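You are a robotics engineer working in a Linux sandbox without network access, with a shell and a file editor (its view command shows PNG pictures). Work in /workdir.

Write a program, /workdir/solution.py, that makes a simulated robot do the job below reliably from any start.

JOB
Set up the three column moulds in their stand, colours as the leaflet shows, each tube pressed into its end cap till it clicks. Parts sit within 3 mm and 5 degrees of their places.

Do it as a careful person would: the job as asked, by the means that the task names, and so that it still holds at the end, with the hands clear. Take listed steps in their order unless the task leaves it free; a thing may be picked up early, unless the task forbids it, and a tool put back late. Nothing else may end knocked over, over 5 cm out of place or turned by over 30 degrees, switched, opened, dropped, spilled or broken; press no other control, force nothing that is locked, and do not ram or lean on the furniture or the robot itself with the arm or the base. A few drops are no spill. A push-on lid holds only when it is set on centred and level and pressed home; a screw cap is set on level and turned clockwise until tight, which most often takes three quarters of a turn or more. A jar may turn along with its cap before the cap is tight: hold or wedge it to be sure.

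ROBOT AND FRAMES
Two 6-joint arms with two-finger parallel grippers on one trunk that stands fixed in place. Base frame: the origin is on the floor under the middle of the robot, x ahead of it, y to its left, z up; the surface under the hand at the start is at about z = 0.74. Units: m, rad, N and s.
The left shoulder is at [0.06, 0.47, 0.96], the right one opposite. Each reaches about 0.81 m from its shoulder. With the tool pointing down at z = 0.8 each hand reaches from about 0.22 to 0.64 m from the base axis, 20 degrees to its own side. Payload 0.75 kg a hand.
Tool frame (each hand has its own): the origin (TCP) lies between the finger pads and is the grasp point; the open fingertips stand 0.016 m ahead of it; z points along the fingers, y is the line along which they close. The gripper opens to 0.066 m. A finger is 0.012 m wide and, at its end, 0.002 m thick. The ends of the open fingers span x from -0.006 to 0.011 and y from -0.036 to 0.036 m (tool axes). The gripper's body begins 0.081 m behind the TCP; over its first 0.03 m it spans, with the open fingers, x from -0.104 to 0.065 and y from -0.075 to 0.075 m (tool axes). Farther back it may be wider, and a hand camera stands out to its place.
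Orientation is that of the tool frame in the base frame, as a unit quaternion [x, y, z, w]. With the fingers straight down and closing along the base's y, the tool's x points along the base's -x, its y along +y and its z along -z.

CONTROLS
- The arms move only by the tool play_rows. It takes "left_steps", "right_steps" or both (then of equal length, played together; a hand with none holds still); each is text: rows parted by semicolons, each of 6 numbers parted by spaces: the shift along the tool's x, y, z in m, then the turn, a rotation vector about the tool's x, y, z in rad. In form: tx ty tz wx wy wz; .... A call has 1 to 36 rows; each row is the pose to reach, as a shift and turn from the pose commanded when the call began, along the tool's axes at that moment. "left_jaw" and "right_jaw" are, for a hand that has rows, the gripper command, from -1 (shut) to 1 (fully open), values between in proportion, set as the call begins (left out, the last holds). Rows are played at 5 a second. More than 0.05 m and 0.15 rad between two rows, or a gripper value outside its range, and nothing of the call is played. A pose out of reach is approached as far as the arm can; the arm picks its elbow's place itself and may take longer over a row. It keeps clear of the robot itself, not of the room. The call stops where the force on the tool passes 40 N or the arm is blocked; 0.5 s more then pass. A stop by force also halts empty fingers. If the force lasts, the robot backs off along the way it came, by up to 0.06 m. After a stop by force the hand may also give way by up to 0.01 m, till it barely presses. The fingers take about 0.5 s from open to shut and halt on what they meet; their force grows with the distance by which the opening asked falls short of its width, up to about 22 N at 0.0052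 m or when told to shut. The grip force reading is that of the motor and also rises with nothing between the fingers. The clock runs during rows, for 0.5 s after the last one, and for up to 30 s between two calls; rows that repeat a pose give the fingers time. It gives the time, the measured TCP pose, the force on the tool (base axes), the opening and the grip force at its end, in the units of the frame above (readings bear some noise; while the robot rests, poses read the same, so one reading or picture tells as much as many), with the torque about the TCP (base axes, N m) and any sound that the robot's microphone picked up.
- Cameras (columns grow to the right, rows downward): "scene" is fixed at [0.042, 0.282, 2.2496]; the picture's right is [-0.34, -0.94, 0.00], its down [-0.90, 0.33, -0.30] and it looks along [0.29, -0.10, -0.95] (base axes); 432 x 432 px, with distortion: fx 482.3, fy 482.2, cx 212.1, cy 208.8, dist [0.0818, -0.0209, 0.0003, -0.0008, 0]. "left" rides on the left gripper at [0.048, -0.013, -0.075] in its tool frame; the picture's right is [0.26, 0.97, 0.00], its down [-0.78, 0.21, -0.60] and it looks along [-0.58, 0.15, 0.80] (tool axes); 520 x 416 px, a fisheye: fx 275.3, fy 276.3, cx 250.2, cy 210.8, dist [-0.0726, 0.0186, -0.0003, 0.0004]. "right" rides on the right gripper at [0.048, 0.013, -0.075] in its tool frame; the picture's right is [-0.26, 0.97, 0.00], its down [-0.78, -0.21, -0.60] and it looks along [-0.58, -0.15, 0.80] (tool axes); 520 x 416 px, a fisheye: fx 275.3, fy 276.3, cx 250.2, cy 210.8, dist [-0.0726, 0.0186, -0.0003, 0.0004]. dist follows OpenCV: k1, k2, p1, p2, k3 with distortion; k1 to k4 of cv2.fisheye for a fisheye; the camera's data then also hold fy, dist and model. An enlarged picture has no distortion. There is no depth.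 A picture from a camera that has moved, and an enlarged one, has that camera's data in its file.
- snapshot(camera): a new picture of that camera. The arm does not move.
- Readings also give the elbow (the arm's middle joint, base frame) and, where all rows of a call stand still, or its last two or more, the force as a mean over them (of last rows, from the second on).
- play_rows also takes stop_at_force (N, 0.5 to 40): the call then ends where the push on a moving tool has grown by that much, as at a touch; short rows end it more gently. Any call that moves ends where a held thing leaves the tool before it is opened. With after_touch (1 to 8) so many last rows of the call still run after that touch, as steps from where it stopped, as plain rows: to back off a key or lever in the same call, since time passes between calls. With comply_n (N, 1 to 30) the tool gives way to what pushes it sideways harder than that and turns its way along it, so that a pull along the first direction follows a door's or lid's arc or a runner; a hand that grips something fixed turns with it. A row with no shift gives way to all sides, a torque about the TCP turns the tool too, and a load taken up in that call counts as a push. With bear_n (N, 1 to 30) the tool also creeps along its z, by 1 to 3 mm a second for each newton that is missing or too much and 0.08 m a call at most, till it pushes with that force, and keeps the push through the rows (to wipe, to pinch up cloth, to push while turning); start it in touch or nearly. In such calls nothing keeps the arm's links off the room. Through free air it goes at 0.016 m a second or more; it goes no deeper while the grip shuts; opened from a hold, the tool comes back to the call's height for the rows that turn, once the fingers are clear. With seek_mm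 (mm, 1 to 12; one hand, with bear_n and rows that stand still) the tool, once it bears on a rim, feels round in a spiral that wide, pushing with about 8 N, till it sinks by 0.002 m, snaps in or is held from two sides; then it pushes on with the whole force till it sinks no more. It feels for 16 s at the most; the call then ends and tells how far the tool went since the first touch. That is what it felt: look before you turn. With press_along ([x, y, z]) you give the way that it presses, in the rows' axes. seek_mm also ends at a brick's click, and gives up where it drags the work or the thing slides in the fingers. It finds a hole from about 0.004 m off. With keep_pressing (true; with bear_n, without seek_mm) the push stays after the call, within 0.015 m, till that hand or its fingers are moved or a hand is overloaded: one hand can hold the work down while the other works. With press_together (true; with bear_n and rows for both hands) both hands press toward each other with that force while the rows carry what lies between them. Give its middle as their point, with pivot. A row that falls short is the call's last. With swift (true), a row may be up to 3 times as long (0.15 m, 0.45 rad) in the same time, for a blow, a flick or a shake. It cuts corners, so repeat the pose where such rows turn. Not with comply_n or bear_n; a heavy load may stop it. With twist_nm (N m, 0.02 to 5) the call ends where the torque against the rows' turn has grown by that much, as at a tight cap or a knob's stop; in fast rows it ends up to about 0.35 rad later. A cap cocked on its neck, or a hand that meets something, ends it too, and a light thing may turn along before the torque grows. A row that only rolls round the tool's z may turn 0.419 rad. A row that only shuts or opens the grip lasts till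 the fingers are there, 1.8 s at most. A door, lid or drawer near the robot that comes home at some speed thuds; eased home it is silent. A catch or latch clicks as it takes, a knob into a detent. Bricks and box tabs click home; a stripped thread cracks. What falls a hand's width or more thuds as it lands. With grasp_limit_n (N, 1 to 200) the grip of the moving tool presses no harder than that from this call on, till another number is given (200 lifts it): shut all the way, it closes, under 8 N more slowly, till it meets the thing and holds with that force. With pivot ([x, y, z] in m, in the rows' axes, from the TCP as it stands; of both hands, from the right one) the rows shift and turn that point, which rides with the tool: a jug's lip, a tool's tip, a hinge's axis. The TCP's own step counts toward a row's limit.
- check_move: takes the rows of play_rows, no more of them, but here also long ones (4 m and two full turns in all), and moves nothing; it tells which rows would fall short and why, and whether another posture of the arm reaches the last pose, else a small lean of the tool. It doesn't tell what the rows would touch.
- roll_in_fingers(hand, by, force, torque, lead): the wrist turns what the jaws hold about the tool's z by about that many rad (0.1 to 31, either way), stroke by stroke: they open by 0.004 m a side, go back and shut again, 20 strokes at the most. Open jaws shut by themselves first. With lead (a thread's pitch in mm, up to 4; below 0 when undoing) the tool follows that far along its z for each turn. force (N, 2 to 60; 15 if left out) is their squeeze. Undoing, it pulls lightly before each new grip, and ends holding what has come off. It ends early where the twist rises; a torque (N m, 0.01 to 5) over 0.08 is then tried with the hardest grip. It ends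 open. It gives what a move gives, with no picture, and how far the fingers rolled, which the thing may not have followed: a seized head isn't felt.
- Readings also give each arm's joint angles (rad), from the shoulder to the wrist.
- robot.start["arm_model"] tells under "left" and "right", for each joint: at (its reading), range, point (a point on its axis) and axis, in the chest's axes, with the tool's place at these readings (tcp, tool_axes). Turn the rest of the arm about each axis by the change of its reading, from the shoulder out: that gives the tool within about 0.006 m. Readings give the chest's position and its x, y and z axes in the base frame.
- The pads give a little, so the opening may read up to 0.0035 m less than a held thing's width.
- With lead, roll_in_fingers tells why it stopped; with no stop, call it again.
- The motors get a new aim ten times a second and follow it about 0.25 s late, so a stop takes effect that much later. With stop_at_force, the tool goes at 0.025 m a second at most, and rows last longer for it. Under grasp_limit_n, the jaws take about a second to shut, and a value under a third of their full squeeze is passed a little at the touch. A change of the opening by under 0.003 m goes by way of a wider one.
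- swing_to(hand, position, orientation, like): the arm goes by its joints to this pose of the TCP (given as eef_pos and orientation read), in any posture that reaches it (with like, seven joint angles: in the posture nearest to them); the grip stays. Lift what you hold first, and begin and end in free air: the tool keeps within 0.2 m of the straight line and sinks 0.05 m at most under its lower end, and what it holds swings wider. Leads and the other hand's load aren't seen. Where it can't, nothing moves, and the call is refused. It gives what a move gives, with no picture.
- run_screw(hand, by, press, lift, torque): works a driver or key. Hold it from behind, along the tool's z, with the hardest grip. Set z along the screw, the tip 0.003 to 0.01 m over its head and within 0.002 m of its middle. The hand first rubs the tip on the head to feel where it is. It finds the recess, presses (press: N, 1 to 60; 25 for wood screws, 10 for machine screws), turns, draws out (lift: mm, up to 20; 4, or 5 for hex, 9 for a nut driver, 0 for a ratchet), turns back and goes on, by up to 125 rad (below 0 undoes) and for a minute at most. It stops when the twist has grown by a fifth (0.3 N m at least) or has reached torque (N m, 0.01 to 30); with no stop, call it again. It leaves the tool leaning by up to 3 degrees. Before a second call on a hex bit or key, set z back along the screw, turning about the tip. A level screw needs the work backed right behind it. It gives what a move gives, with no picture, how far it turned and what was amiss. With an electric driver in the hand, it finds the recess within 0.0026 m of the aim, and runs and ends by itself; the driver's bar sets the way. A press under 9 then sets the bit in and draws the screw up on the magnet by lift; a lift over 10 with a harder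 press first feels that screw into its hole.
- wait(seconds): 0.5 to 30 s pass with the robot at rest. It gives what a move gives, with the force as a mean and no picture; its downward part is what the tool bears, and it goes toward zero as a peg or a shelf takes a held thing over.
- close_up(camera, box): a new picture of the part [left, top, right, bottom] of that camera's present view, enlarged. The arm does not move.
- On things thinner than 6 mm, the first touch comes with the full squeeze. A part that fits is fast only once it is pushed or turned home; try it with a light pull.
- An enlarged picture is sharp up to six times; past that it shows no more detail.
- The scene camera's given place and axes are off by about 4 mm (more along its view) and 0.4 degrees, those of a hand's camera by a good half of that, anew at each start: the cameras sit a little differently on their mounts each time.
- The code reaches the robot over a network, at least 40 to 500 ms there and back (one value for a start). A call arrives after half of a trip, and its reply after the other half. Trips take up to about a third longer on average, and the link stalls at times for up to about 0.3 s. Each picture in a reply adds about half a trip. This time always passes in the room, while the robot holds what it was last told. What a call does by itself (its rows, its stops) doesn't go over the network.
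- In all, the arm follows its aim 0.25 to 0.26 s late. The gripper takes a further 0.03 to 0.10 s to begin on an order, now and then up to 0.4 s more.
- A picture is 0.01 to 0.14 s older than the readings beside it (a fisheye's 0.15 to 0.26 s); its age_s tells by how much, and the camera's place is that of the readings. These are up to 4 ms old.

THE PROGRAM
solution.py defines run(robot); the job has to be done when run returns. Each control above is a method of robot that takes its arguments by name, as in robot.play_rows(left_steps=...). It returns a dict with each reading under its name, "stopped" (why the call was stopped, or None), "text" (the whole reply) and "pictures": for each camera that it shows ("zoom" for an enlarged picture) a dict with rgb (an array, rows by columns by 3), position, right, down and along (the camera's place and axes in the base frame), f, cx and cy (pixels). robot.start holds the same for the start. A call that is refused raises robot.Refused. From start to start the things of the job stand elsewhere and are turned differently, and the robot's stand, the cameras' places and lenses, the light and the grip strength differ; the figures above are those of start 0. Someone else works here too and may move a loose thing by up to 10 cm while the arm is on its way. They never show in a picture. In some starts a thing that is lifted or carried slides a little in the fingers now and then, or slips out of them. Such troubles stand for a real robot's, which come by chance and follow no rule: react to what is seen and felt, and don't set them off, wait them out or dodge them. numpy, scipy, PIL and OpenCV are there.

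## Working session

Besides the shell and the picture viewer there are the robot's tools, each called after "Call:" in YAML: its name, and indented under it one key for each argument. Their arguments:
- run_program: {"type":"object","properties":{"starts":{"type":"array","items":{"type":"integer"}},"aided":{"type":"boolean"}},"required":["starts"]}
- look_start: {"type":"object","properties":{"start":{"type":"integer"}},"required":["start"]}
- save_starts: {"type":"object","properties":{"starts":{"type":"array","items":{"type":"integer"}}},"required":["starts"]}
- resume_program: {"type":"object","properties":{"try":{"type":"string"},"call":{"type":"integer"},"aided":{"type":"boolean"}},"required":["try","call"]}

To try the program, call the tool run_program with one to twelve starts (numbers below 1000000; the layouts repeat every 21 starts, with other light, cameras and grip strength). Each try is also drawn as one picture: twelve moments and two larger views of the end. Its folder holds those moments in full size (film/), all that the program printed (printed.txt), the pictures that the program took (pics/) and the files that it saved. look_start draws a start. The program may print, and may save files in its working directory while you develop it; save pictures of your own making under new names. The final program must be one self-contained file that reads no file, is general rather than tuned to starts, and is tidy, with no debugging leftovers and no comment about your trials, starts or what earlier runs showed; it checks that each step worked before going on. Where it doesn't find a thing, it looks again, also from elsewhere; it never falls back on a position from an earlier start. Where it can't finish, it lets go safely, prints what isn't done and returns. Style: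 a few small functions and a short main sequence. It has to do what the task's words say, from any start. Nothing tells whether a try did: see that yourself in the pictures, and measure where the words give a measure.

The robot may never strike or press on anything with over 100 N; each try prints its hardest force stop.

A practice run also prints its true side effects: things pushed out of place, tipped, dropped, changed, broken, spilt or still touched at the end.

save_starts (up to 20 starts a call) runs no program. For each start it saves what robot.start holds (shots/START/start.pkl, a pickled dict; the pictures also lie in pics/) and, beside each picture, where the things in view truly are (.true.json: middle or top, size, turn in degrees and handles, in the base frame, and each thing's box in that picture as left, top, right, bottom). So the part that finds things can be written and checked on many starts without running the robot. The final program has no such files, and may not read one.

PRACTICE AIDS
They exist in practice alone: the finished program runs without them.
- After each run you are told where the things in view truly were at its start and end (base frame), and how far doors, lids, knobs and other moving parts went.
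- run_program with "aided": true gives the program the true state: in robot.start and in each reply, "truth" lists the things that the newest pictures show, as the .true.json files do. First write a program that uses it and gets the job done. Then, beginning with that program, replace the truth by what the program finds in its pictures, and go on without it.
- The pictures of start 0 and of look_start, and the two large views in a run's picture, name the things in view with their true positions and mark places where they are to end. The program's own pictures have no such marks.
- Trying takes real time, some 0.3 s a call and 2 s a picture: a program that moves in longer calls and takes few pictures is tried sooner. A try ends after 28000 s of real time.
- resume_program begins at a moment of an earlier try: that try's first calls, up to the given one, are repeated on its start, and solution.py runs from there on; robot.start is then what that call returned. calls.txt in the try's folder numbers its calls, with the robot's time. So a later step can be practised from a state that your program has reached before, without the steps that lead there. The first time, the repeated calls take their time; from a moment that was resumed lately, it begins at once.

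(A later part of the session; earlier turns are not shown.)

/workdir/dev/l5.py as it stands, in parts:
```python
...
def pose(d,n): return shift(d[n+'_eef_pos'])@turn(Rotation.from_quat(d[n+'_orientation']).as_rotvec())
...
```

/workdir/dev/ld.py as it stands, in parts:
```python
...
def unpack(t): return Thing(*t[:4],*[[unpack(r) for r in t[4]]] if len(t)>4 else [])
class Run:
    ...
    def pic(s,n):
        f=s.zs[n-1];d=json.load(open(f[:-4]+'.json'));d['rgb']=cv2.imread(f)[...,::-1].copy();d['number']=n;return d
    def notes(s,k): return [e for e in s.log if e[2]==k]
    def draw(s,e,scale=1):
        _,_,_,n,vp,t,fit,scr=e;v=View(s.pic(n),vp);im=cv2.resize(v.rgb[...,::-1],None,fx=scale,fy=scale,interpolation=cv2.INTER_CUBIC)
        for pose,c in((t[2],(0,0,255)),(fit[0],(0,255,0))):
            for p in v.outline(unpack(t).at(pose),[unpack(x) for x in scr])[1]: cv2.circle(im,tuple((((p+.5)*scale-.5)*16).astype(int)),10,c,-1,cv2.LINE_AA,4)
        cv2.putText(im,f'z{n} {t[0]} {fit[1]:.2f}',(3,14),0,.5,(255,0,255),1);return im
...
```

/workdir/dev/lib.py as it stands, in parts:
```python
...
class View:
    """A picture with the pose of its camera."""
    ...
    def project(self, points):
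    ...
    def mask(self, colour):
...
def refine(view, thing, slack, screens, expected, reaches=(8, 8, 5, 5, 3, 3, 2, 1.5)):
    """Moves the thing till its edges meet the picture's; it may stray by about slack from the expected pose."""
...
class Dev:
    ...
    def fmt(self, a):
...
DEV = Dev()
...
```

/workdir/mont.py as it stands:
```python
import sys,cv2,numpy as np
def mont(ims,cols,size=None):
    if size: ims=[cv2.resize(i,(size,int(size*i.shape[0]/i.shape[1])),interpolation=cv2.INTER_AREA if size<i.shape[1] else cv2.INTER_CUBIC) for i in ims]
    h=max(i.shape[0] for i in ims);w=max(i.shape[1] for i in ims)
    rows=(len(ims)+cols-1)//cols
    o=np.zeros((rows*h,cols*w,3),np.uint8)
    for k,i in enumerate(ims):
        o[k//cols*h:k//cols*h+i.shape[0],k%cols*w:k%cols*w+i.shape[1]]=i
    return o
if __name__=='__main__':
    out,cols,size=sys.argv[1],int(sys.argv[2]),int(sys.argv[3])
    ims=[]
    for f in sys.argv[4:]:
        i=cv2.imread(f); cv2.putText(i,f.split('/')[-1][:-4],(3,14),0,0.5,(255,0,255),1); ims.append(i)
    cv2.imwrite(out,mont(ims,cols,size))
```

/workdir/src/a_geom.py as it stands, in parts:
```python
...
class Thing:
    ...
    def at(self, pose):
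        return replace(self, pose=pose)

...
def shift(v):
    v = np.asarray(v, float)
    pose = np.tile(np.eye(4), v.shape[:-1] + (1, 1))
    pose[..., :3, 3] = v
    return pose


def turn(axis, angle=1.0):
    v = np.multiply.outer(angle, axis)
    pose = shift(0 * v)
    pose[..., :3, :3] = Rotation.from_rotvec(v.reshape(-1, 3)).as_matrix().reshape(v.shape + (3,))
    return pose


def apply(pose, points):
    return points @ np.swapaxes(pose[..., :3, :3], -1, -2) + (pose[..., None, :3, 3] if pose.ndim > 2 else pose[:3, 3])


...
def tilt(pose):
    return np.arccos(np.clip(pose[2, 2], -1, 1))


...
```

View /tmp/m.png

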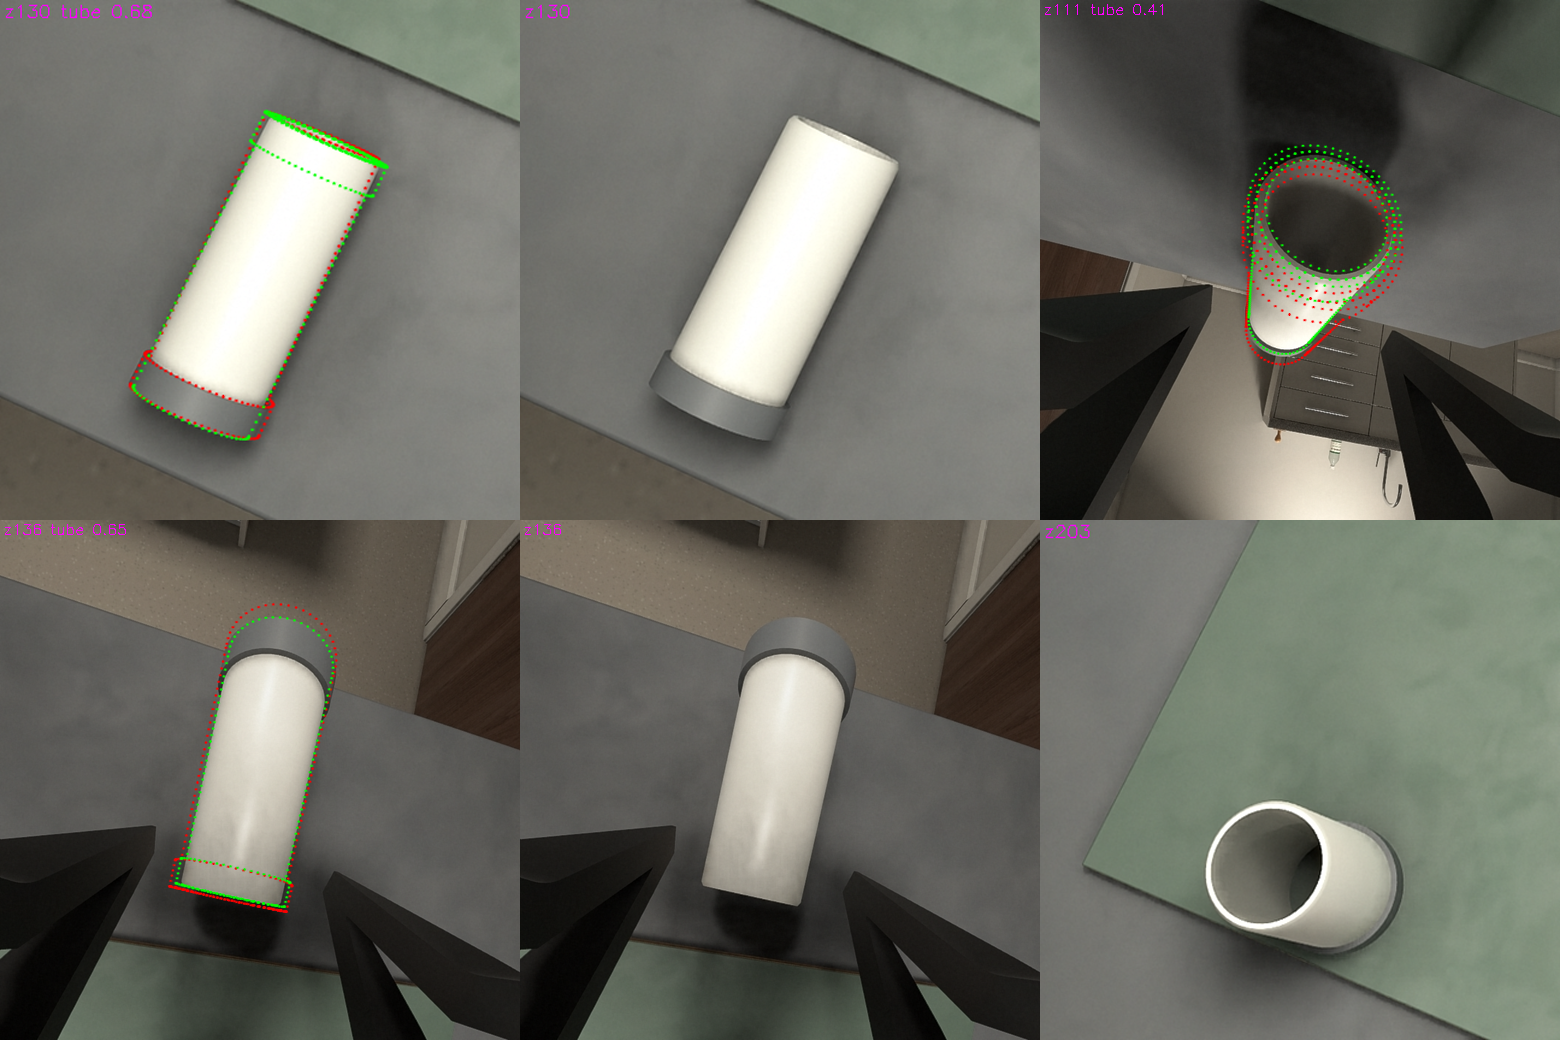

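```bash
cd /workdir && awk -F'[# ]' '$2>=330 && $2<=480' runs/019_start103/trace.txt | grep  "OFF\|MISSED\|plan\|SETB\|shut\|PLACED" | cut -c1-150; echo; grep -n "OFF.* rod \|MISSED\|plan.* rod\|PLACED.* rod" runs/019_start98/trace.txt | cut -c1-150
```

```text
#334 z142 777s/1006 PLACED purple rod <1.2 -0.7 1.4|0.1 -0.0 0.0> true(602 93 838 t0)
#334 z142 777s/1007 plan teal rod plan[2.1 right h130 lean-64 goal (604.8 22.8 763.2 t0.0)]
#343 z144 798s/1019 shut 0.0061 <-0.1 -0.4 -0.4|0.0 -0.0 -0.0>
#348 z146 812s/1037 OFF teal rod tube <0.3 -2.4 22.8|0.1 -0.5 0.1> true(601 20 972 t1)
#351 z148 816s/1045 OFF teal rod tube <1.3 -0.2 5.1|-0.0 0.0 -0.2> true(602 22 955 t0)
#354 z150 826s/1054 OFF teal rod tube <-0.4 3.1 1.3|0.7 -0.5 0.2> true(600 23 949 t1)
#354 z150 826s/1054 MISSED teal rod tube
#357 z152 829s/1062 OFF teal rod tube <-0.1 -2.0 5.5|0.3 0.4 -0.1> true(601 20 956 t0)
#362 z154 835s/1068 OFF teal rod tube <-1.5 0.3 5.9|-0.3 0.2 0.4> true(600 22 955 t1)
#365 z156 844s/1080 OFF teal rod tube <-0.2 2.8 0.5|-0.2 -0.3 0.1> true(601 21 946 t1)
#365 z156 844s/1080 MISSED teal rod tube
#370 z158 850s/1086 OFF teal rod tube <1.2 -3.9 2.1|0.5 -0.0 -0.3> true(603 17 951 t1)
#373 z160 852s/1091 OFF teal rod tube <-0.9 -0.9 4.8|-0.5 0.0 0.3> true(600 22 954 t1)
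#376 z162 862s/1104 OFF teal rod tube <-0.3 3.0 1.0|-1.0 -0.4 0.1> true(601 22 945 t1)
#376 z162 862s/1104 MISSED teal rod tube
#380 z164 866s/1111 OFF teal rod tube <0.3 1.5 2.4|-1.6 -0.3 0.0> true(602 18 949 t1)
#383 z166 869s/1119 OFF teal rod tube <0.2 -2.8 5.4|3.1 0.1 -0.0> true(602 15 954 t3)
#386 z168 872s/1124 OFF teal rod tube <-0.7 -0.3 4.1|-0.9 0.1 0.4> true(601 23 954 t1)
#389 z170 882s/1136 OFF teal rod tube <2.3 0.1 1.5|0.7 -0.7 -0.1> true(603 21 949 t1)
#389 z170 882s/1136 MISSED teal rod tube
#392 z172 885s/1141 OFF teal rod tube <-0.6 -1.1 4.1|-0.4 0.3 0.3> true(601 21 954 t0)
#395 z174 894s/1153 OFF teal rod tube <-0.0 -0.2 -1.9|1.2 -0.3 0.0> true(601 21 948 t1)
#395 z174 894s/1153 MISSED teal rod tube
#398 z176 897s/1160 OFF teal rod tube <0.7 -0.1 7.8|-0.7 -0.2 0.2> true(602 24 958 t1)
#401 z178 906s/1169 OFF teal rod tube <0.4 1.0 -0.1|0.6 -0.3 -0.2> true(601 23 950 t1)
#401 z178 906s/1169 MISSED teal rod tube
#401 z178 906s/1169 SETBACK the teal rod does not go into its place
#421 z189 937s/1204 plan teal rod plan[2.5 right h130 lean-64 goal (604.8 22.8 763.2 t0.0)]
#428 z191 957s/1214 shut 0.0062 <0.3 0.0 -0.2|0.1 -0.1 -0.0>
#433 z193 971s/1230 OFF teal rod tube <-1.2 -0.2 20.7|0.4 0.1 0.3> true(600 22 970 t0)
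#436 z195 974s/1235 OFF teal rod tube <-0.9 -0.2 5.9|-0.5 -0.1 0.2> true(600 23 957 t1)
#439 z197 984s/1245 OFF teal rod tube <0.6 0.3 -0.1|0.6 -0.3 0.1> true(601 22 950 t1)
#439 z197 984s/1245 MISSED teal rod tube
#444 z199 989s/1255 OFF teal rod tube <0.2 0.8 2.1|-0.6 0.1 0.3> true(602 24 952 t1)
#447 z201 999s/1263 OFF teal rod tube <1.4 1.4 0.7|1.8 -0.5 0.0> true(602 22 949 t1)
#447 z201 999s/1263 MISSED teal rod tube
#451 z203 1003s/1271 OFF teal rod tube <0.8 -1.2 5.8|-0.9 -0.1 -0.3> true(602 22 955 t1)
#454 z205 1012s/1281 OFF teal rod tube <0.9 0.3 -1.6|1.0 -0.4 -0.2> true(601 21 946 t1)
#454 z205 1012s/1281 MISSED teal rod tube
#457 z207 1015s/1287 OFF teal rod tube <-1.0 -0.3 5.0|-0.7 0.1 0.3> true(600 23 955 t1)
#460 z209 1024s/1299 OFF teal rod tube <1.0 0.5 -0.1|1.0 -0.4 -0.2> true(602 22 949 t1)
#460 z209 1024s/1299 MISSED teal rod tube
#463 z211 1028s/1304 OFF teal rod tube <0.7 -0.7 6.3|-0.8 -0.1 0.2> true(602 23 956 t1)
#466 z213 1037s/1314 OFF teal rod tube <0.6 -0.6 -3.6|0.8 -0.5 -0.2> true(602 21 946 t1)
#472 z215 1049s/1327 PLACED teal rod <2.6 1.4 1.0|0.0 0.1 -0.0> true(604 23 838 t0)
#472 z215 1049s/1327 plan yellow rod plan[1.1 right h138 lean48 goal (605.0 -49.2 763.2 t0.0)]
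#479 z217 1066s/1341 shut 0.0062 <-0.7 0.4 -0.7|0.1 0.1 -0.0>

328:#271 z123 648s/1004 plan purple rod plan[3.6 right h138 lean32 goal (423.3 -22.5 749.0 t0.0)]
335:#286 z125 684s/1028 plan purple rod plan[0.3 left h138 lean32 goal (552.4 139.4 763.2 t0.0)]
350:#305 z129 725s/1063 OFF purple rod tube <-2.4 3.2 20.4|-0.3 -0.0 -0.0> true(548 145 969 t1)
357:#310 z131 732s/1071 OFF purple rod tube <0.4 0.3 5.6|0.0 -0.1 -0.0> true(551 142 954 t1)
364:#313 z133 743s/1087 OFF purple rod tube <-1.2 1.2 -10.2|0.6 0.8 -0.0> true(551 142 937 t1)
370:#319 z135 756s/1103 PLACED purple rod <1.9 0.2 -0.3|-0.1 0.1 0.0> true(551 142 838 t0)
372:#319 z135 756s/1103 plan teal rod plan[1.8 right h130 lean-64 goal (552.4 67.4 763.2 t0.0)]
385:#334 z139 800s/1139 OFF teal rod tube <1.6 -4.5 25.6|-0.2 0.6 0.0> true(552 68 976 t1)
390:#339 z141 806s/1147 OFF teal rod tube <-1.7 0.9 6.9|-0.1 0.1 0.2> true(548 72 957 t1)
395:#343 z143 811s/1157 OFF teal rod tube <-1.3 -0.3 3.8|-0.1 -0.0 -0.1> true(549 71 954 t1)
400:#346 z145 821s/1173 OFF teal rod tube <-0.2 5.4 2.9|-0.2 0.5 0.0> true(551 73 948 t3)
401:#346 z145 821s/1173 MISSED teal rod tube
406:#349 z147 825s/1182 OFF teal rod tube <1.2 -0.8 4.8|2.8 -0.2 -0.0> true(550 67 954 t3)
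411:#353 z149 829s/1189 OFF teal rod tube <-0.9 -1.0 3.4|-0.5 -0.1 -0.1> true(549 72 954 t1)
416:#356 z151 838s/1201 OFF teal rod tube <-0.4 1.3 -0.6|2.1 0.2 0.1> true(550 72 947 t1)
417:#356 z151 838s/1201 MISSED teal rod tube
422:#359 z153 842s/1207 OFF teal rod tube <0.7 -0.6 1.9|-1.5 -0.2 -0.0> true(551 73 952 t2)
427:#362 z155 852s/1218 OFF teal rod tube <-0.5 2.7 1.1|2.6 0.2 0.1> true(550 72 948 t1)
428:#362 z155 852s/1218 MISSED teal rod tube
433:#367 z157 858s/1226 OFF teal rod tube <3.0 -1.5 4.3|-1.1 -0.3 -0.3> true(553 72 953 t2)
438:#372 z159 864s/1234 OFF teal rod tube <0.8 -1.8 4.7|-1.0 -0.1 -0.1> true(551 72 954 t2)
443:#377 z161 870s/1242 OFF teal rod tube <-0.6 -1.7 1.5|-1.0 -0.1 -0.0> true(549 71 951 t1)
448:#380 z163 880s/1253 OFF teal rod tube <-0.2 3.1 2.0|2.4 -0.4 0.1> true(550 71 949 t2)
449:#380 z163 880s/1253 MISSED teal rod tube
454:#385 z165 886s/1265 OFF teal rod tube <1.9 -3.9 2.5|-1.3 -0.2 -0.4> true(552 70 951 t2)
459:#390 z167 892s/1274 OFF teal rod tube <0.1 -1.0 6.0|-0.1 -0.0 -0.1> true(550 71 956 t1)
464:#393 z169 901s/1287 OFF teal rod tube <-1.0 -1.2 -12.7|-0.3 -0.1 -0.0> true(550 73 938 t1)
470:#399 z171 913s/1302 PLACED teal rod <1.6 2.6 0.5|0.1 0.1 -0.0> true(550 72 838 t0)
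472:#399 z171 913s/1306 plan yellow rod plan[10.4 right h52 lean72 goal (521.5 -322.5 749.0 t0.0)]
479:#415 z173 956s/1336 plan yellow rod plan[1.0 right h138 lean48 goal (552.3 -4.6 763.2 t0.0)]
493:#427 z177 977s/1363 OFF yellow rod tube <-2.6 -4.7 19.0|0.4 -0.6 -0.2> true(547 -7 968 t2)
500:#430 z179 982s/1370 OFF yellow rod tube <0.5 -0.2 6.7|-0.3 -0.1 -0.2> true(551 -1 956 t1)
507:#433 z181 992s/1381 OFF yellow rod tube <2.3 0.8 -1.1|0.3 -0.8 -0.3> true(551 -2 947 t1)
508:#433 z181 992s/1381 MISSED yellow rod tube
515:#436 z183 996s/1388 OFF yellow rod tube <-1.9 -0.7 6.8|0.1 0.3 0.2> true(549 -2 955 t1)
522:#440 z185 1001s/1396 OFF yellow rod tube <-0.3 -0.4 6.6|0.0 -0.1 0.0> true(550 -2 956 t1)
529:#443 z187 1011s/1410 OFF yellow rod tube <-1.3 -1.0 -19.2|-1.0 0.9 -0.1> true(550 -2 929 t0)
535:#449 z189 1023s/1425 PLACED yellow rod <2.4 0.5 3.0|-0.1 0.0 0.0> true(551 -3 838 t0)
559:#480 z195 1097s/1485 OFF purple guide rod <-0.1 1.1 23.4|-0.1 0.2 -0.0> true(550 143 941 t1)
566:#483 z197 1100s/1492 OFF purple guide rod <0.3 -0.1 5.6|-0.1 0.1 0.1> true(550 142 923 t1)
573:#486 z199 1110s/1504 OFF purple guide rod <-0.1 -0.0 -9.1|0.1 0.1 -0.3> true(550 142 909 t1)
617:#528 z211 1201s/1601 OFF teal guide rod <-0.8 -2.5 23.2|-0.8 0.5 -0.1> true(548 69 941 t1)
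624:#533 z213 1208s/1610 OFF teal guide rod <-0.5 0.1 4.5|-0.0 0.1 -0.2> true(549 72 922 t1)
631:#536 z215 1218s/1624 OFF teal guide rod <-1.9 0.7 -16.8|0.7 0.7 0.2> true(548 72 900 t1)
682:#575 z229 1296s/1718 OFF yellow guide rod <0.5 -0.4 27.5|0.1 0.4 -0.1> true(550 -4 945 t1)
689:#579 z231 1302s/1726 OFF yellow guide rod <-0.0 -0.7 5.6|0.3 0.2 0.1> true(549 -4 923 t2)
696:#582 z233 1312s/1741 OFF yellow guide rod <-1.3 -1.0 -13.5|-0.4 -0.0 0.0> true(549 -4 904 t2)
```

```bash
cd /workdir/dev && export OMP_NUM_THREADS=1 && cat > s5.py <<'E'
from ld import *
r=Run(sys.argv[1]);lo,hi=int(sys.argv[2]),int(sys.argv[3])
np.set_printoptions(precision=0,suppress=True,linewidth=220,formatter={'float':lambda v:'%4.0f'%v})
for e in r.notes('follow'):
    if lo<=e[0]<=hi:
        _,_,_,name,q,dq,miss,sag,fr,d,free=e
        print(e[0],name[0],'dq',dq*1000,'miss',miss*1000,DEV.fmt(d),'' if free else 'W')
print('q',q*1000,'sag',sag*1000,'fr',fr*1000)
E
python3 s5.py 019_start103 349 400; python3 s5.py 019_start98 335 392
```

```text
349 r dq [   4   21   14   23  -23  -23] miss [   0   -3    2    4    2   -3] <0.9 -0.3 -1.1|-0.1 -0.0 -0.2> 
352 r dq [   1    1   40   48  -29  -56] miss [   0    9   -3  -20    1   19] <-0.8 0.5 6.7|0.6 -0.5 0.3> W
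355 r dq [  -3    4  -33  -53   31   57] miss [   2    3    0    1   -4   -8] <0.2 -1.1 1.7|0.2 0.3 -0.1> 
358 r dq [   5    5  -11  -16   -0   10] miss [  -1   -4    7   -5   -6    3] <-0.9 1.6 -0.0|0.1 0.1 0.4> 
359 r dq [  -1   -4    7   -5   -6    4] miss [   1   -1    2   -3    4    2] <1.3 -0.4 0.8|0.2 -0.1 -0.2> 
360 r dq [   1   -1    3   -3    3    2] miss [   1   -2    5   -3  -10    2] <-0.7 0.3 -0.1|-0.1 0.2 0.4> 
363 r dq [  -0    3   41   49  -41  -55] miss [  -1    6    2   14   -6   -8] <-0.9 -0.0 3.9|-0.3 -0.3 0.2> W
366 r dq [  -6   -9   -1   -2   12   10] miss [   0   11   -4    9    6   -4] <0.7 -1.5 6.1|0.1 -0.6 -0.3> 
367 r dq [   1   11   -3    8    5   -3] miss [  -1    1   -3   -6   -2    6] <-1.5 0.8 -0.8|0.0 0.2 0.3> 
368 r dq [  -1    1   -4   -5   -1    4] miss [   1    1   -4    4    6   -3] <1.1 -1.2 -0.9|-0.1 -0.1 -0.3> 
371 r dq [   7   15  -45  -46   25   47] miss [   0    4   -8  -10    1   11] <-1.2 -0.0 -0.2|0.0 0.0 0.2> 
374 r dq [  -0    5   36   52  -37  -52] miss [  -0    6   -6   -5    1   10] <-0.7 -0.2 2.4|0.0 -0.3 0.2> W
377 r dq [ -11  -15   18   38    3  -24] miss [  -0   -6   -5   -9    6   10] <0.4 0.2 -5.5|-0.1 0.2 -0.1> 
378 r dq [  -1   -6   -5   -7    7    7] miss [  -0   -4    6    3   -2   -4] <0.5 0.4 -1.0|-0.0 0.1 0.0> 
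381 r dq [ -11  -19   37   75  -10  -59] miss [  -2    6   -7  -11    7   14] <-0.8 0.5 2.2|0.2 -0.4 0.0> 
384 r dq [  20   39 -103 -177   49  157] miss [  -1   -6   13   14   -9  -12] <-0.3 1.0 -0.9|-0.4 0.1 0.2> 
387 r dq [  -2   -5   57   72  -49  -71] miss [   2   10   -1   -2    0    8] <0.5 -1.2 7.4|0.2 -0.7 0.1> W
390 r dq [   3    8  -40  -60   35   66] miss [   2   -2    3   -1   -7   -1] <0.0 -0.5 -0.4|-0.1 0.2 0.2> 
393 r dq [   2    1   42   51  -41  -56] miss [  -0    9    0    7   -4   -3] <-0.7 -0.3 5.6|0.0 -0.4 0.1> W
396 r dq [   5   18  -72  -93   49   95] miss [   0    0    5    0   -2   -0] <0.2 0.3 2.2|0.1 -0.2 0.1> 
399 r dq [  -2   -4   64   75  -50  -75] miss [   0    9    2    2   -1   -3] <-0.1 -0.3 7.1|0.3 -0.4 -0.0> W
q [ 632  847  817  780  555 2224] sag [   0  -33   -8    3   -1    0] fr [   4   21    4    1    3    5]
335 r dq [   9   12   50  -96  -44  106] miss [   3   -6   15   -7   -4    7] <2.7 -0.4 1.7|0.2 -0.1 -0.2> 
336 r dq [   4   -6   15  -10   -2   11] miss [   1    2   -1    7    4   -9] <0.5 -0.1 1.7|0.4 -0.2 -0.1> 
337 r dq [   1    2   -1    6    4   -8] miss [  -2    2    1   -9   -4   12] <-1.4 0.4 0.6|-0.3 0.1 0.2> 
340 r dq [  -3   -0    5   -9   -5   10] miss [   2    1   -9    7    1  -11] <0.8 -1.9 -3.1|-0.1 0.2 -0.3> 
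341 r dq [   2    1   -9    6    2  -10] miss [  -3    0   -7   14    0  -14] <-1.0 0.2 -2.1|-0.2 -0.1 -0.1> 
344 r dq [  -3   11   18  -32  -23   38] miss [   2    2    5    8    3   -5] <1.5 -0.0 4.7|0.4 -0.5 -0.0> W
347 r dq [  -4  -29   50  -42  -20   42] miss [  -0    4    1    1   -3   -0] <-0.0 -0.3 3.2|0.1 -0.2 -0.1> 
350 r dq [  13   40  -94   87   72 -127] miss [  -5   -0    6   -4   -9    4] <-2.5 1.8 1.2|-0.1 0.1 0.0> 
351 r dq [  -6    1    3   -0   -8   -1] miss [  -2    0   -6   14    1  -14] <-0.9 0.3 -1.4|-0.1 -0.1 -0.1> 
354 r dq [  -3    6   27  -38  -30   51] miss [   2    7    1  -14    0   11] <0.3 -0.8 4.1|0.3 0.1 0.0> W
357 r dq [   8   22  -71   55   58  -92] miss [   1   -4    3    1    2   -5] <0.6 0.5 -1.3|0.2 0.1 -0.1> 
360 r dq [  -6  -16   66  -56  -52   86] miss [   1    9   -2   -7   -0    3] <-0.4 -0.6 5.2|0.4 -0.0 -0.0> W
363 r dq [   8   27  -78   62   66 -106] miss [   3    8    9  -20    0   20] <0.6 -0.1 8.6|0.4 -0.2 0.4> 
364 r dq [   3    9    7  -19    1   21] miss [   3   -6    8  -17   -2   20] <1.1 -0.2 -2.2|-0.4 0.2 0.2> 
365 r dq [   3   -5    7  -17   -2   22] miss [   3   -5    4    9    3  -11] <2.5 -0.7 -0.3|0.3 -0.2 -0.3> 
368 r dq [  -1  -21   36  -10  -24   29] miss [   3   -6   12  -13   -1   15] <1.8 0.1 0.1|-0.0 0.1 0.1> 
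369 r dq [   3   -6   13  -13   -2   15] miss [  -5   -3    7    4   -6   -7] <-1.9 2.2 1.1|0.2 -0.1 -0.1> 
370 r dq [  -5   -3    7    3   -5   -6] miss [   1   -1    2   -2   -2    2] <0.5 -0.3 -0.0|-0.0 0.0 -0.1> 
373 r dq [  -2  -11   19   -9  -18   25] miss [   3    9  -10    3    6   -3] <0.8 -1.9 2.6|0.2 -0.1 0.0> 
374 r dq [   3    8   -9    3    5   -3] miss [  -3    7  -13   12    3  -13] <-1.9 -0.0 0.6|0.0 -0.1 0.0> 
375 r dq [  -3    7  -13   11    4  -12] miss [  -1    3  -20   20    8  -20] <-1.0 -0.8 -4.4|-0.2 -0.1 -0.0> 
378 r dq [  -5    0   33  -41  -35   61] miss [  -2   14   -9   12    2  -10] <-1.3 -0.5 7.4|0.4 -0.5 0.0> W
381 r dq [   4   25  -77   88   64 -123] miss [   1    6  -14   -8    5    8] <-1.3 -0.8 -1.7|-0.3 0.3 0.3> 
382 r dq [   0    7  -15   -4    5    4] miss [  -1   -7   -0   -3   -2    9] <-0.5 0.5 -5.2|-0.7 0.2 0.2> 
383 r dq [  -1   -6   -0   -3   -2    9] miss [   2   -2   -4   13    1  -14] <1.6 -1.4 -2.4|-0.0 -0.0 -0.4> 
386 r dq [  -1  -12   15    1  -20   17] miss [  -1    9    2   -1   -1   -0] <-0.5 -0.0 7.2|0.5 -0.3 -0.0> 
387 r dq [  -1    9    2   -1   -1   -0] miss [   4   -4   -5   -1    6    9] <1.4 -1.1 -4.4|-0.6 0.0 0.2> 
388 r dq [   3   -4   -5   -1    5    8] miss [  -0    3   -3    5   -1   -6] <-0.1 -0.5 0.9|0.1 -0.1 -0.1> 
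391 r dq [  -0   10   26  -42  -26   50] miss [  -3   -9    5    3   -4   -3] <-0.7 1.4 -4.3|-0.3 0.1 -0.1> W
q [ 945  828  868 -875  520 -2167] sag [   0  -32   -8   -3   -1    0] fr [   3   22    9    2    3    6]
```

```bash
cd /workdir/dev && export OMP_NUM_THREADS=1 && cat > e2.py <<'E'
from ld import *
for d in sorted(glob.glob('/workdir/runs/01[2589]_*')):
    try: r=Run(d.split('/')[-1])
    except Exception: continue
    done=0
    for e in r.notes('fit'):
        if e[5][0]!='tube' or e[4][2,3]<1.5 or e[6][1]<.5 or not 1<tilt(e[6][0])<2 or done: continue
        done=1;v=View(r.pic(e[3]),e[4]);t=unpack(e[5]).at(e[6][0]);o=d[-11:]+f' z{e[3]}'
        for flip in (0,1):
            p=t.pose@shift(Z*.055)@turn(X,np.pi*flip)@shift(Z*-.055)
            for reaches in ((8,8,5,5,3),(3,2,1.5)): p,*_=f=refine(v,t.at(p),(.03,.03,.002,.03,.03,.2),[],p,reaches)
            b=[int(v.rgb[y,x].sum()) for x,y in v.project(apply(p,np.outer((.006,.104),Z))+Z*.025).astype(int)]
            o+=f'  s{f.share:.2f} n{f.count:.0f} {b}'
        print(o)
E
python3 e2.py; grep -h "inspect" ../runs/01[89]_*/trace.txt | awk '{s=substr($11,2)+0; if(s>0.45) a[$6]=a[$6]" "int(s*100)} END{for(k in a) print k, a[k]}' | python3 -c "
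import sys
for l in sys.stdin:
    k,*v=l.split();v=sorted(map(int,v));print(k,len(v),v[:22],v[len(v)//2])"
```

```text
015_start44 z26  s0.70 n134 [674, 311]  s0.54 n108 [309, 674]
018_start65 z26  s0.72 n144 [708, 335]  s0.54 n107 [335, 706]
018_start68 z122  s0.87 n280 [742, 488]  s0.66 n122 [488, 745]
018_start78 z53  s0.76 n157 [737, 326]  s0.50 n88 [327, 737]
019_start87 z28  s0.68 n181 [408, 757]  s0.81 n178 [757, 410]
019_start88 z28  s0.82 n182 [727, 365]  s0.48 n75 [364, 728]
rod 96 [53, 55, 56, 56, 56, 60, 60, 63, 64, 70, 71, 73, 73, 73, 75, 76, 76, 77, 77, 77, 77, 78] 80
yoke 25 [55, 55, 55, 56, 56, 56, 56, 56, 88, 88, 88, 89, 89, 89, 89, 90, 90, 90, 90, 90, 91, 92] 89
stand 16 [52, 81, 82, 82, 86, 87, 87, 88, 88, 89, 89, 89, 89, 90, 91, 93] 88
guide 103 [72, 72, 73, 73, 74, 74, 74, 74, 76, 76, 77, 77, 77, 77, 78, 78, 78, 79, 79, 79, 79, 79] 82
cap 51 [70, 76, 81, 81, 82, 83, 83, 84, 85, 86, 86, 87, 87, 87, 87, 87, 88, 88, 88, 88, 88, 88] 89
leaflet 16 [97, 99, 100, 100, 100, 100, 100, 100, 100, 100, 100, 100, 100, 100, 100, 100] 100
tube 78 [48, 48, 48, 49, 52, 54, 67, 68, 68, 68, 68, 68, 69, 69, 72, 75, 76, 77, 79, 80, 81, 82] 94
```

```bash
cd /workdir/dev && grep "inspect" ../runs/01[89]_*/trace.txt | awk '{s=substr($11,2)+0; if(s>0.45 && s<0.66 && $6!="tube") print}' | cut -c9-140; grep "inspect.*\(stand\|yoke\)" ../runs/01[89]_*/trace.txt | awk '{print $6,$NF}' | sort | tr '\n' ' '
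```

```text
018_start64/trace.txt:#33 z31 14s/124 inspect teal rod fit[(661.4 -197.2 761.3 t96.1) s0.63 n110] filled 0.89
018_start64/trace.txt:#34 z32 14s/127 inspect teal rod fit[(661.4 -197.2 761.3 t96.1) s0.60 n100] filled 0.89
018_start64/trace.txt:#266 z147 621s/856 inspect teal rod fit[(661.4 -197.2 761.3 t96.1) s0.64 n113] filled 0.89
018_start64/trace.txt:#267 z148 621s/858 inspect teal rod fit[(661.4 -197.2 761.3 t96.1) s0.60 n98] filled 0.89
018_start78/trace.txt:#12 z10 12s/73 inspect wooden yoke fit[(285.3 80.0 759.1 t0.1) s0.55 n148] filled 0.49
018_start78/trace.txt:#13 z11 12s/77 inspect wooden yoke fit[(285.3 79.9 759.1 t0.0) s0.56 n150] filled 0.48
018_start78/trace.txt:#156 z118 351s/541 inspect wooden yoke fit[(285.3 79.9 759.1 t0.1) s0.56 n150] filled 0.49
018_start78/trace.txt:#158 z120 351s/544 inspect wooden yoke fit[(285.3 79.8 759.2 t0.1) s0.55 n148] filled 0.49
018_start78/trace.txt:#159 z121 351s/546 inspect wooden yoke fit[(285.3 79.9 759.2 t0.1) s0.56 n150] filled 0.48
018_start78/trace.txt:#252 z209 523s/829 inspect yellow rod fit[(184.4 -172.8 740.0 t0.0) s0.56 n82] filled 0.68
018_start78/trace.txt:#254 z211 523s/832 inspect yellow rod fit[(182.0 -202.7 740.0 t0.0) s0.53 n44] filled 0.63
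018_start78/trace.txt:#295 z230 612s/937 inspect wooden yoke fit[(285.3 79.9 759.1 t0.1) s0.55 n148] filled 0.48
018_start78/trace.txt:#297 z232 612s/940 inspect wooden yoke fit[(285.3 79.8 759.1 t0.1) s0.56 n149] filled 0.48
018_start78/trace.txt:#298 z233 612s/942 inspect wooden yoke fit[(285.4 79.9 759.1 t0.1) s0.56 n152] filled 0.47
018_start78/trace.txt:#339 z271 704s/1069 inspect yellow rod fit[(445.1 723.4 740.0 t0.0) s0.57 n42] filled 0.53
018_start78/trace.txt:#608 z411 1301s/1757 inspect yellow rod fit[(184.2 -167.3 740.0 t0.2) s0.56 n82] filled 0.68
018_start78/trace.txt:#622 z418 1334s/1777 inspect purple rod fit[(442.6 152.4 767.0 t0.0) s0.55 n18] filled 0.51
019_start100/trace.txt:#9 z7 13s/29 inspect wooden stand fit[(558.7 81.9 750.8 t1.0) s0.52 n511] filled 0.18
stand -0.13 stand 0.06 stand 0.17 stand 0.18 stand 0.19 stand 0.35 stand 0.43 stand 0.45 stand 0.45 stand 0.47 stand 0.49 stand 0.49 stand 0.50 stand 0.52 stand 0.52 stand 0.55 stand 0.56 stand 0.56 stand 0.60 stand 0.65 stand 0.72 yoke -0.11 yoke -0.11 yoke -0.12 yoke 0.33 yoke 0.47 yoke 0.48 yoke 0.48 yoke 0.48 yoke 0.48 yoke 0.49 yoke 0.49 yoke 0.49 yoke 0.87 yoke 0.87 yoke 0.88 yoke 0.91 yoke 0.91 yoke 0.92 yoke 0.92 yoke 0.92 yoke 0.93 yoke 0.93 yoke 0.93 yoke 0.93 yoke 0.93 yoke 0.93 yoke 0.93 yoke 0.94 yoke 0.94 
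```

```bash
cd /workdir/dev && export OMP_NUM_THREADS=1 && grep "inspect.*stand" ../runs/01[89]_*/trace.txt | awk '$NF<0.36' | cut -c9-140; cat > e3.py <<'E'
from ld import *
ims=[]
for name,n,c in (('019_start100',7,'wooden'),('018_start78',10,'wooden'),('018_start78',209,'yellow'),('018_start64',31,'teal')):
    r=Run(name);e=[e for e in r.notes('fit') if e[3]==n][-1];ims.append(r.draw(e,1.2));m=View(r.pic(n),e[4]).mask(c);ims.append(np.dstack([m*255]*3))
cv2.imwrite('/tmp/m.png',mont(ims,4,390))
E
python3 e3.py
```

```text
019_start100/trace.txt:#9 z7 13s/29 inspect wooden stand fit[(558.7 81.9 750.8 t1.0) s0.52 n511] filled 0.18
019_start100/trace.txt:#10 z8 13s/33 inspect wooden stand fit[(668.5 64.4 751.0 t0.8) s-0.10 n-90] filled -0.13
019_start100/trace.txt:#11 z9 13s/38 inspect wooden stand fit[(402.0 296.8 756.8 t3.5) s0.15 n-74] filled 0.19
019_start100/trace.txt:#12 z10 13s/42 inspect wooden stand fit[(666.4 439.4 756.2 t2.3) s0.05 n-90] filled 0.06
019_start100/trace.txt:#13 z11 13s/47 inspect wooden stand fit[(397.7 82.5 762.1 t11.4) s0.24 n-97] filled 0.35
019_start100/trace.txt:#14 z12 13s/51 inspect wooden stand fit[(401.2 226.8 753.7 t3.3) s0.15 n-68] filled 0.17
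```

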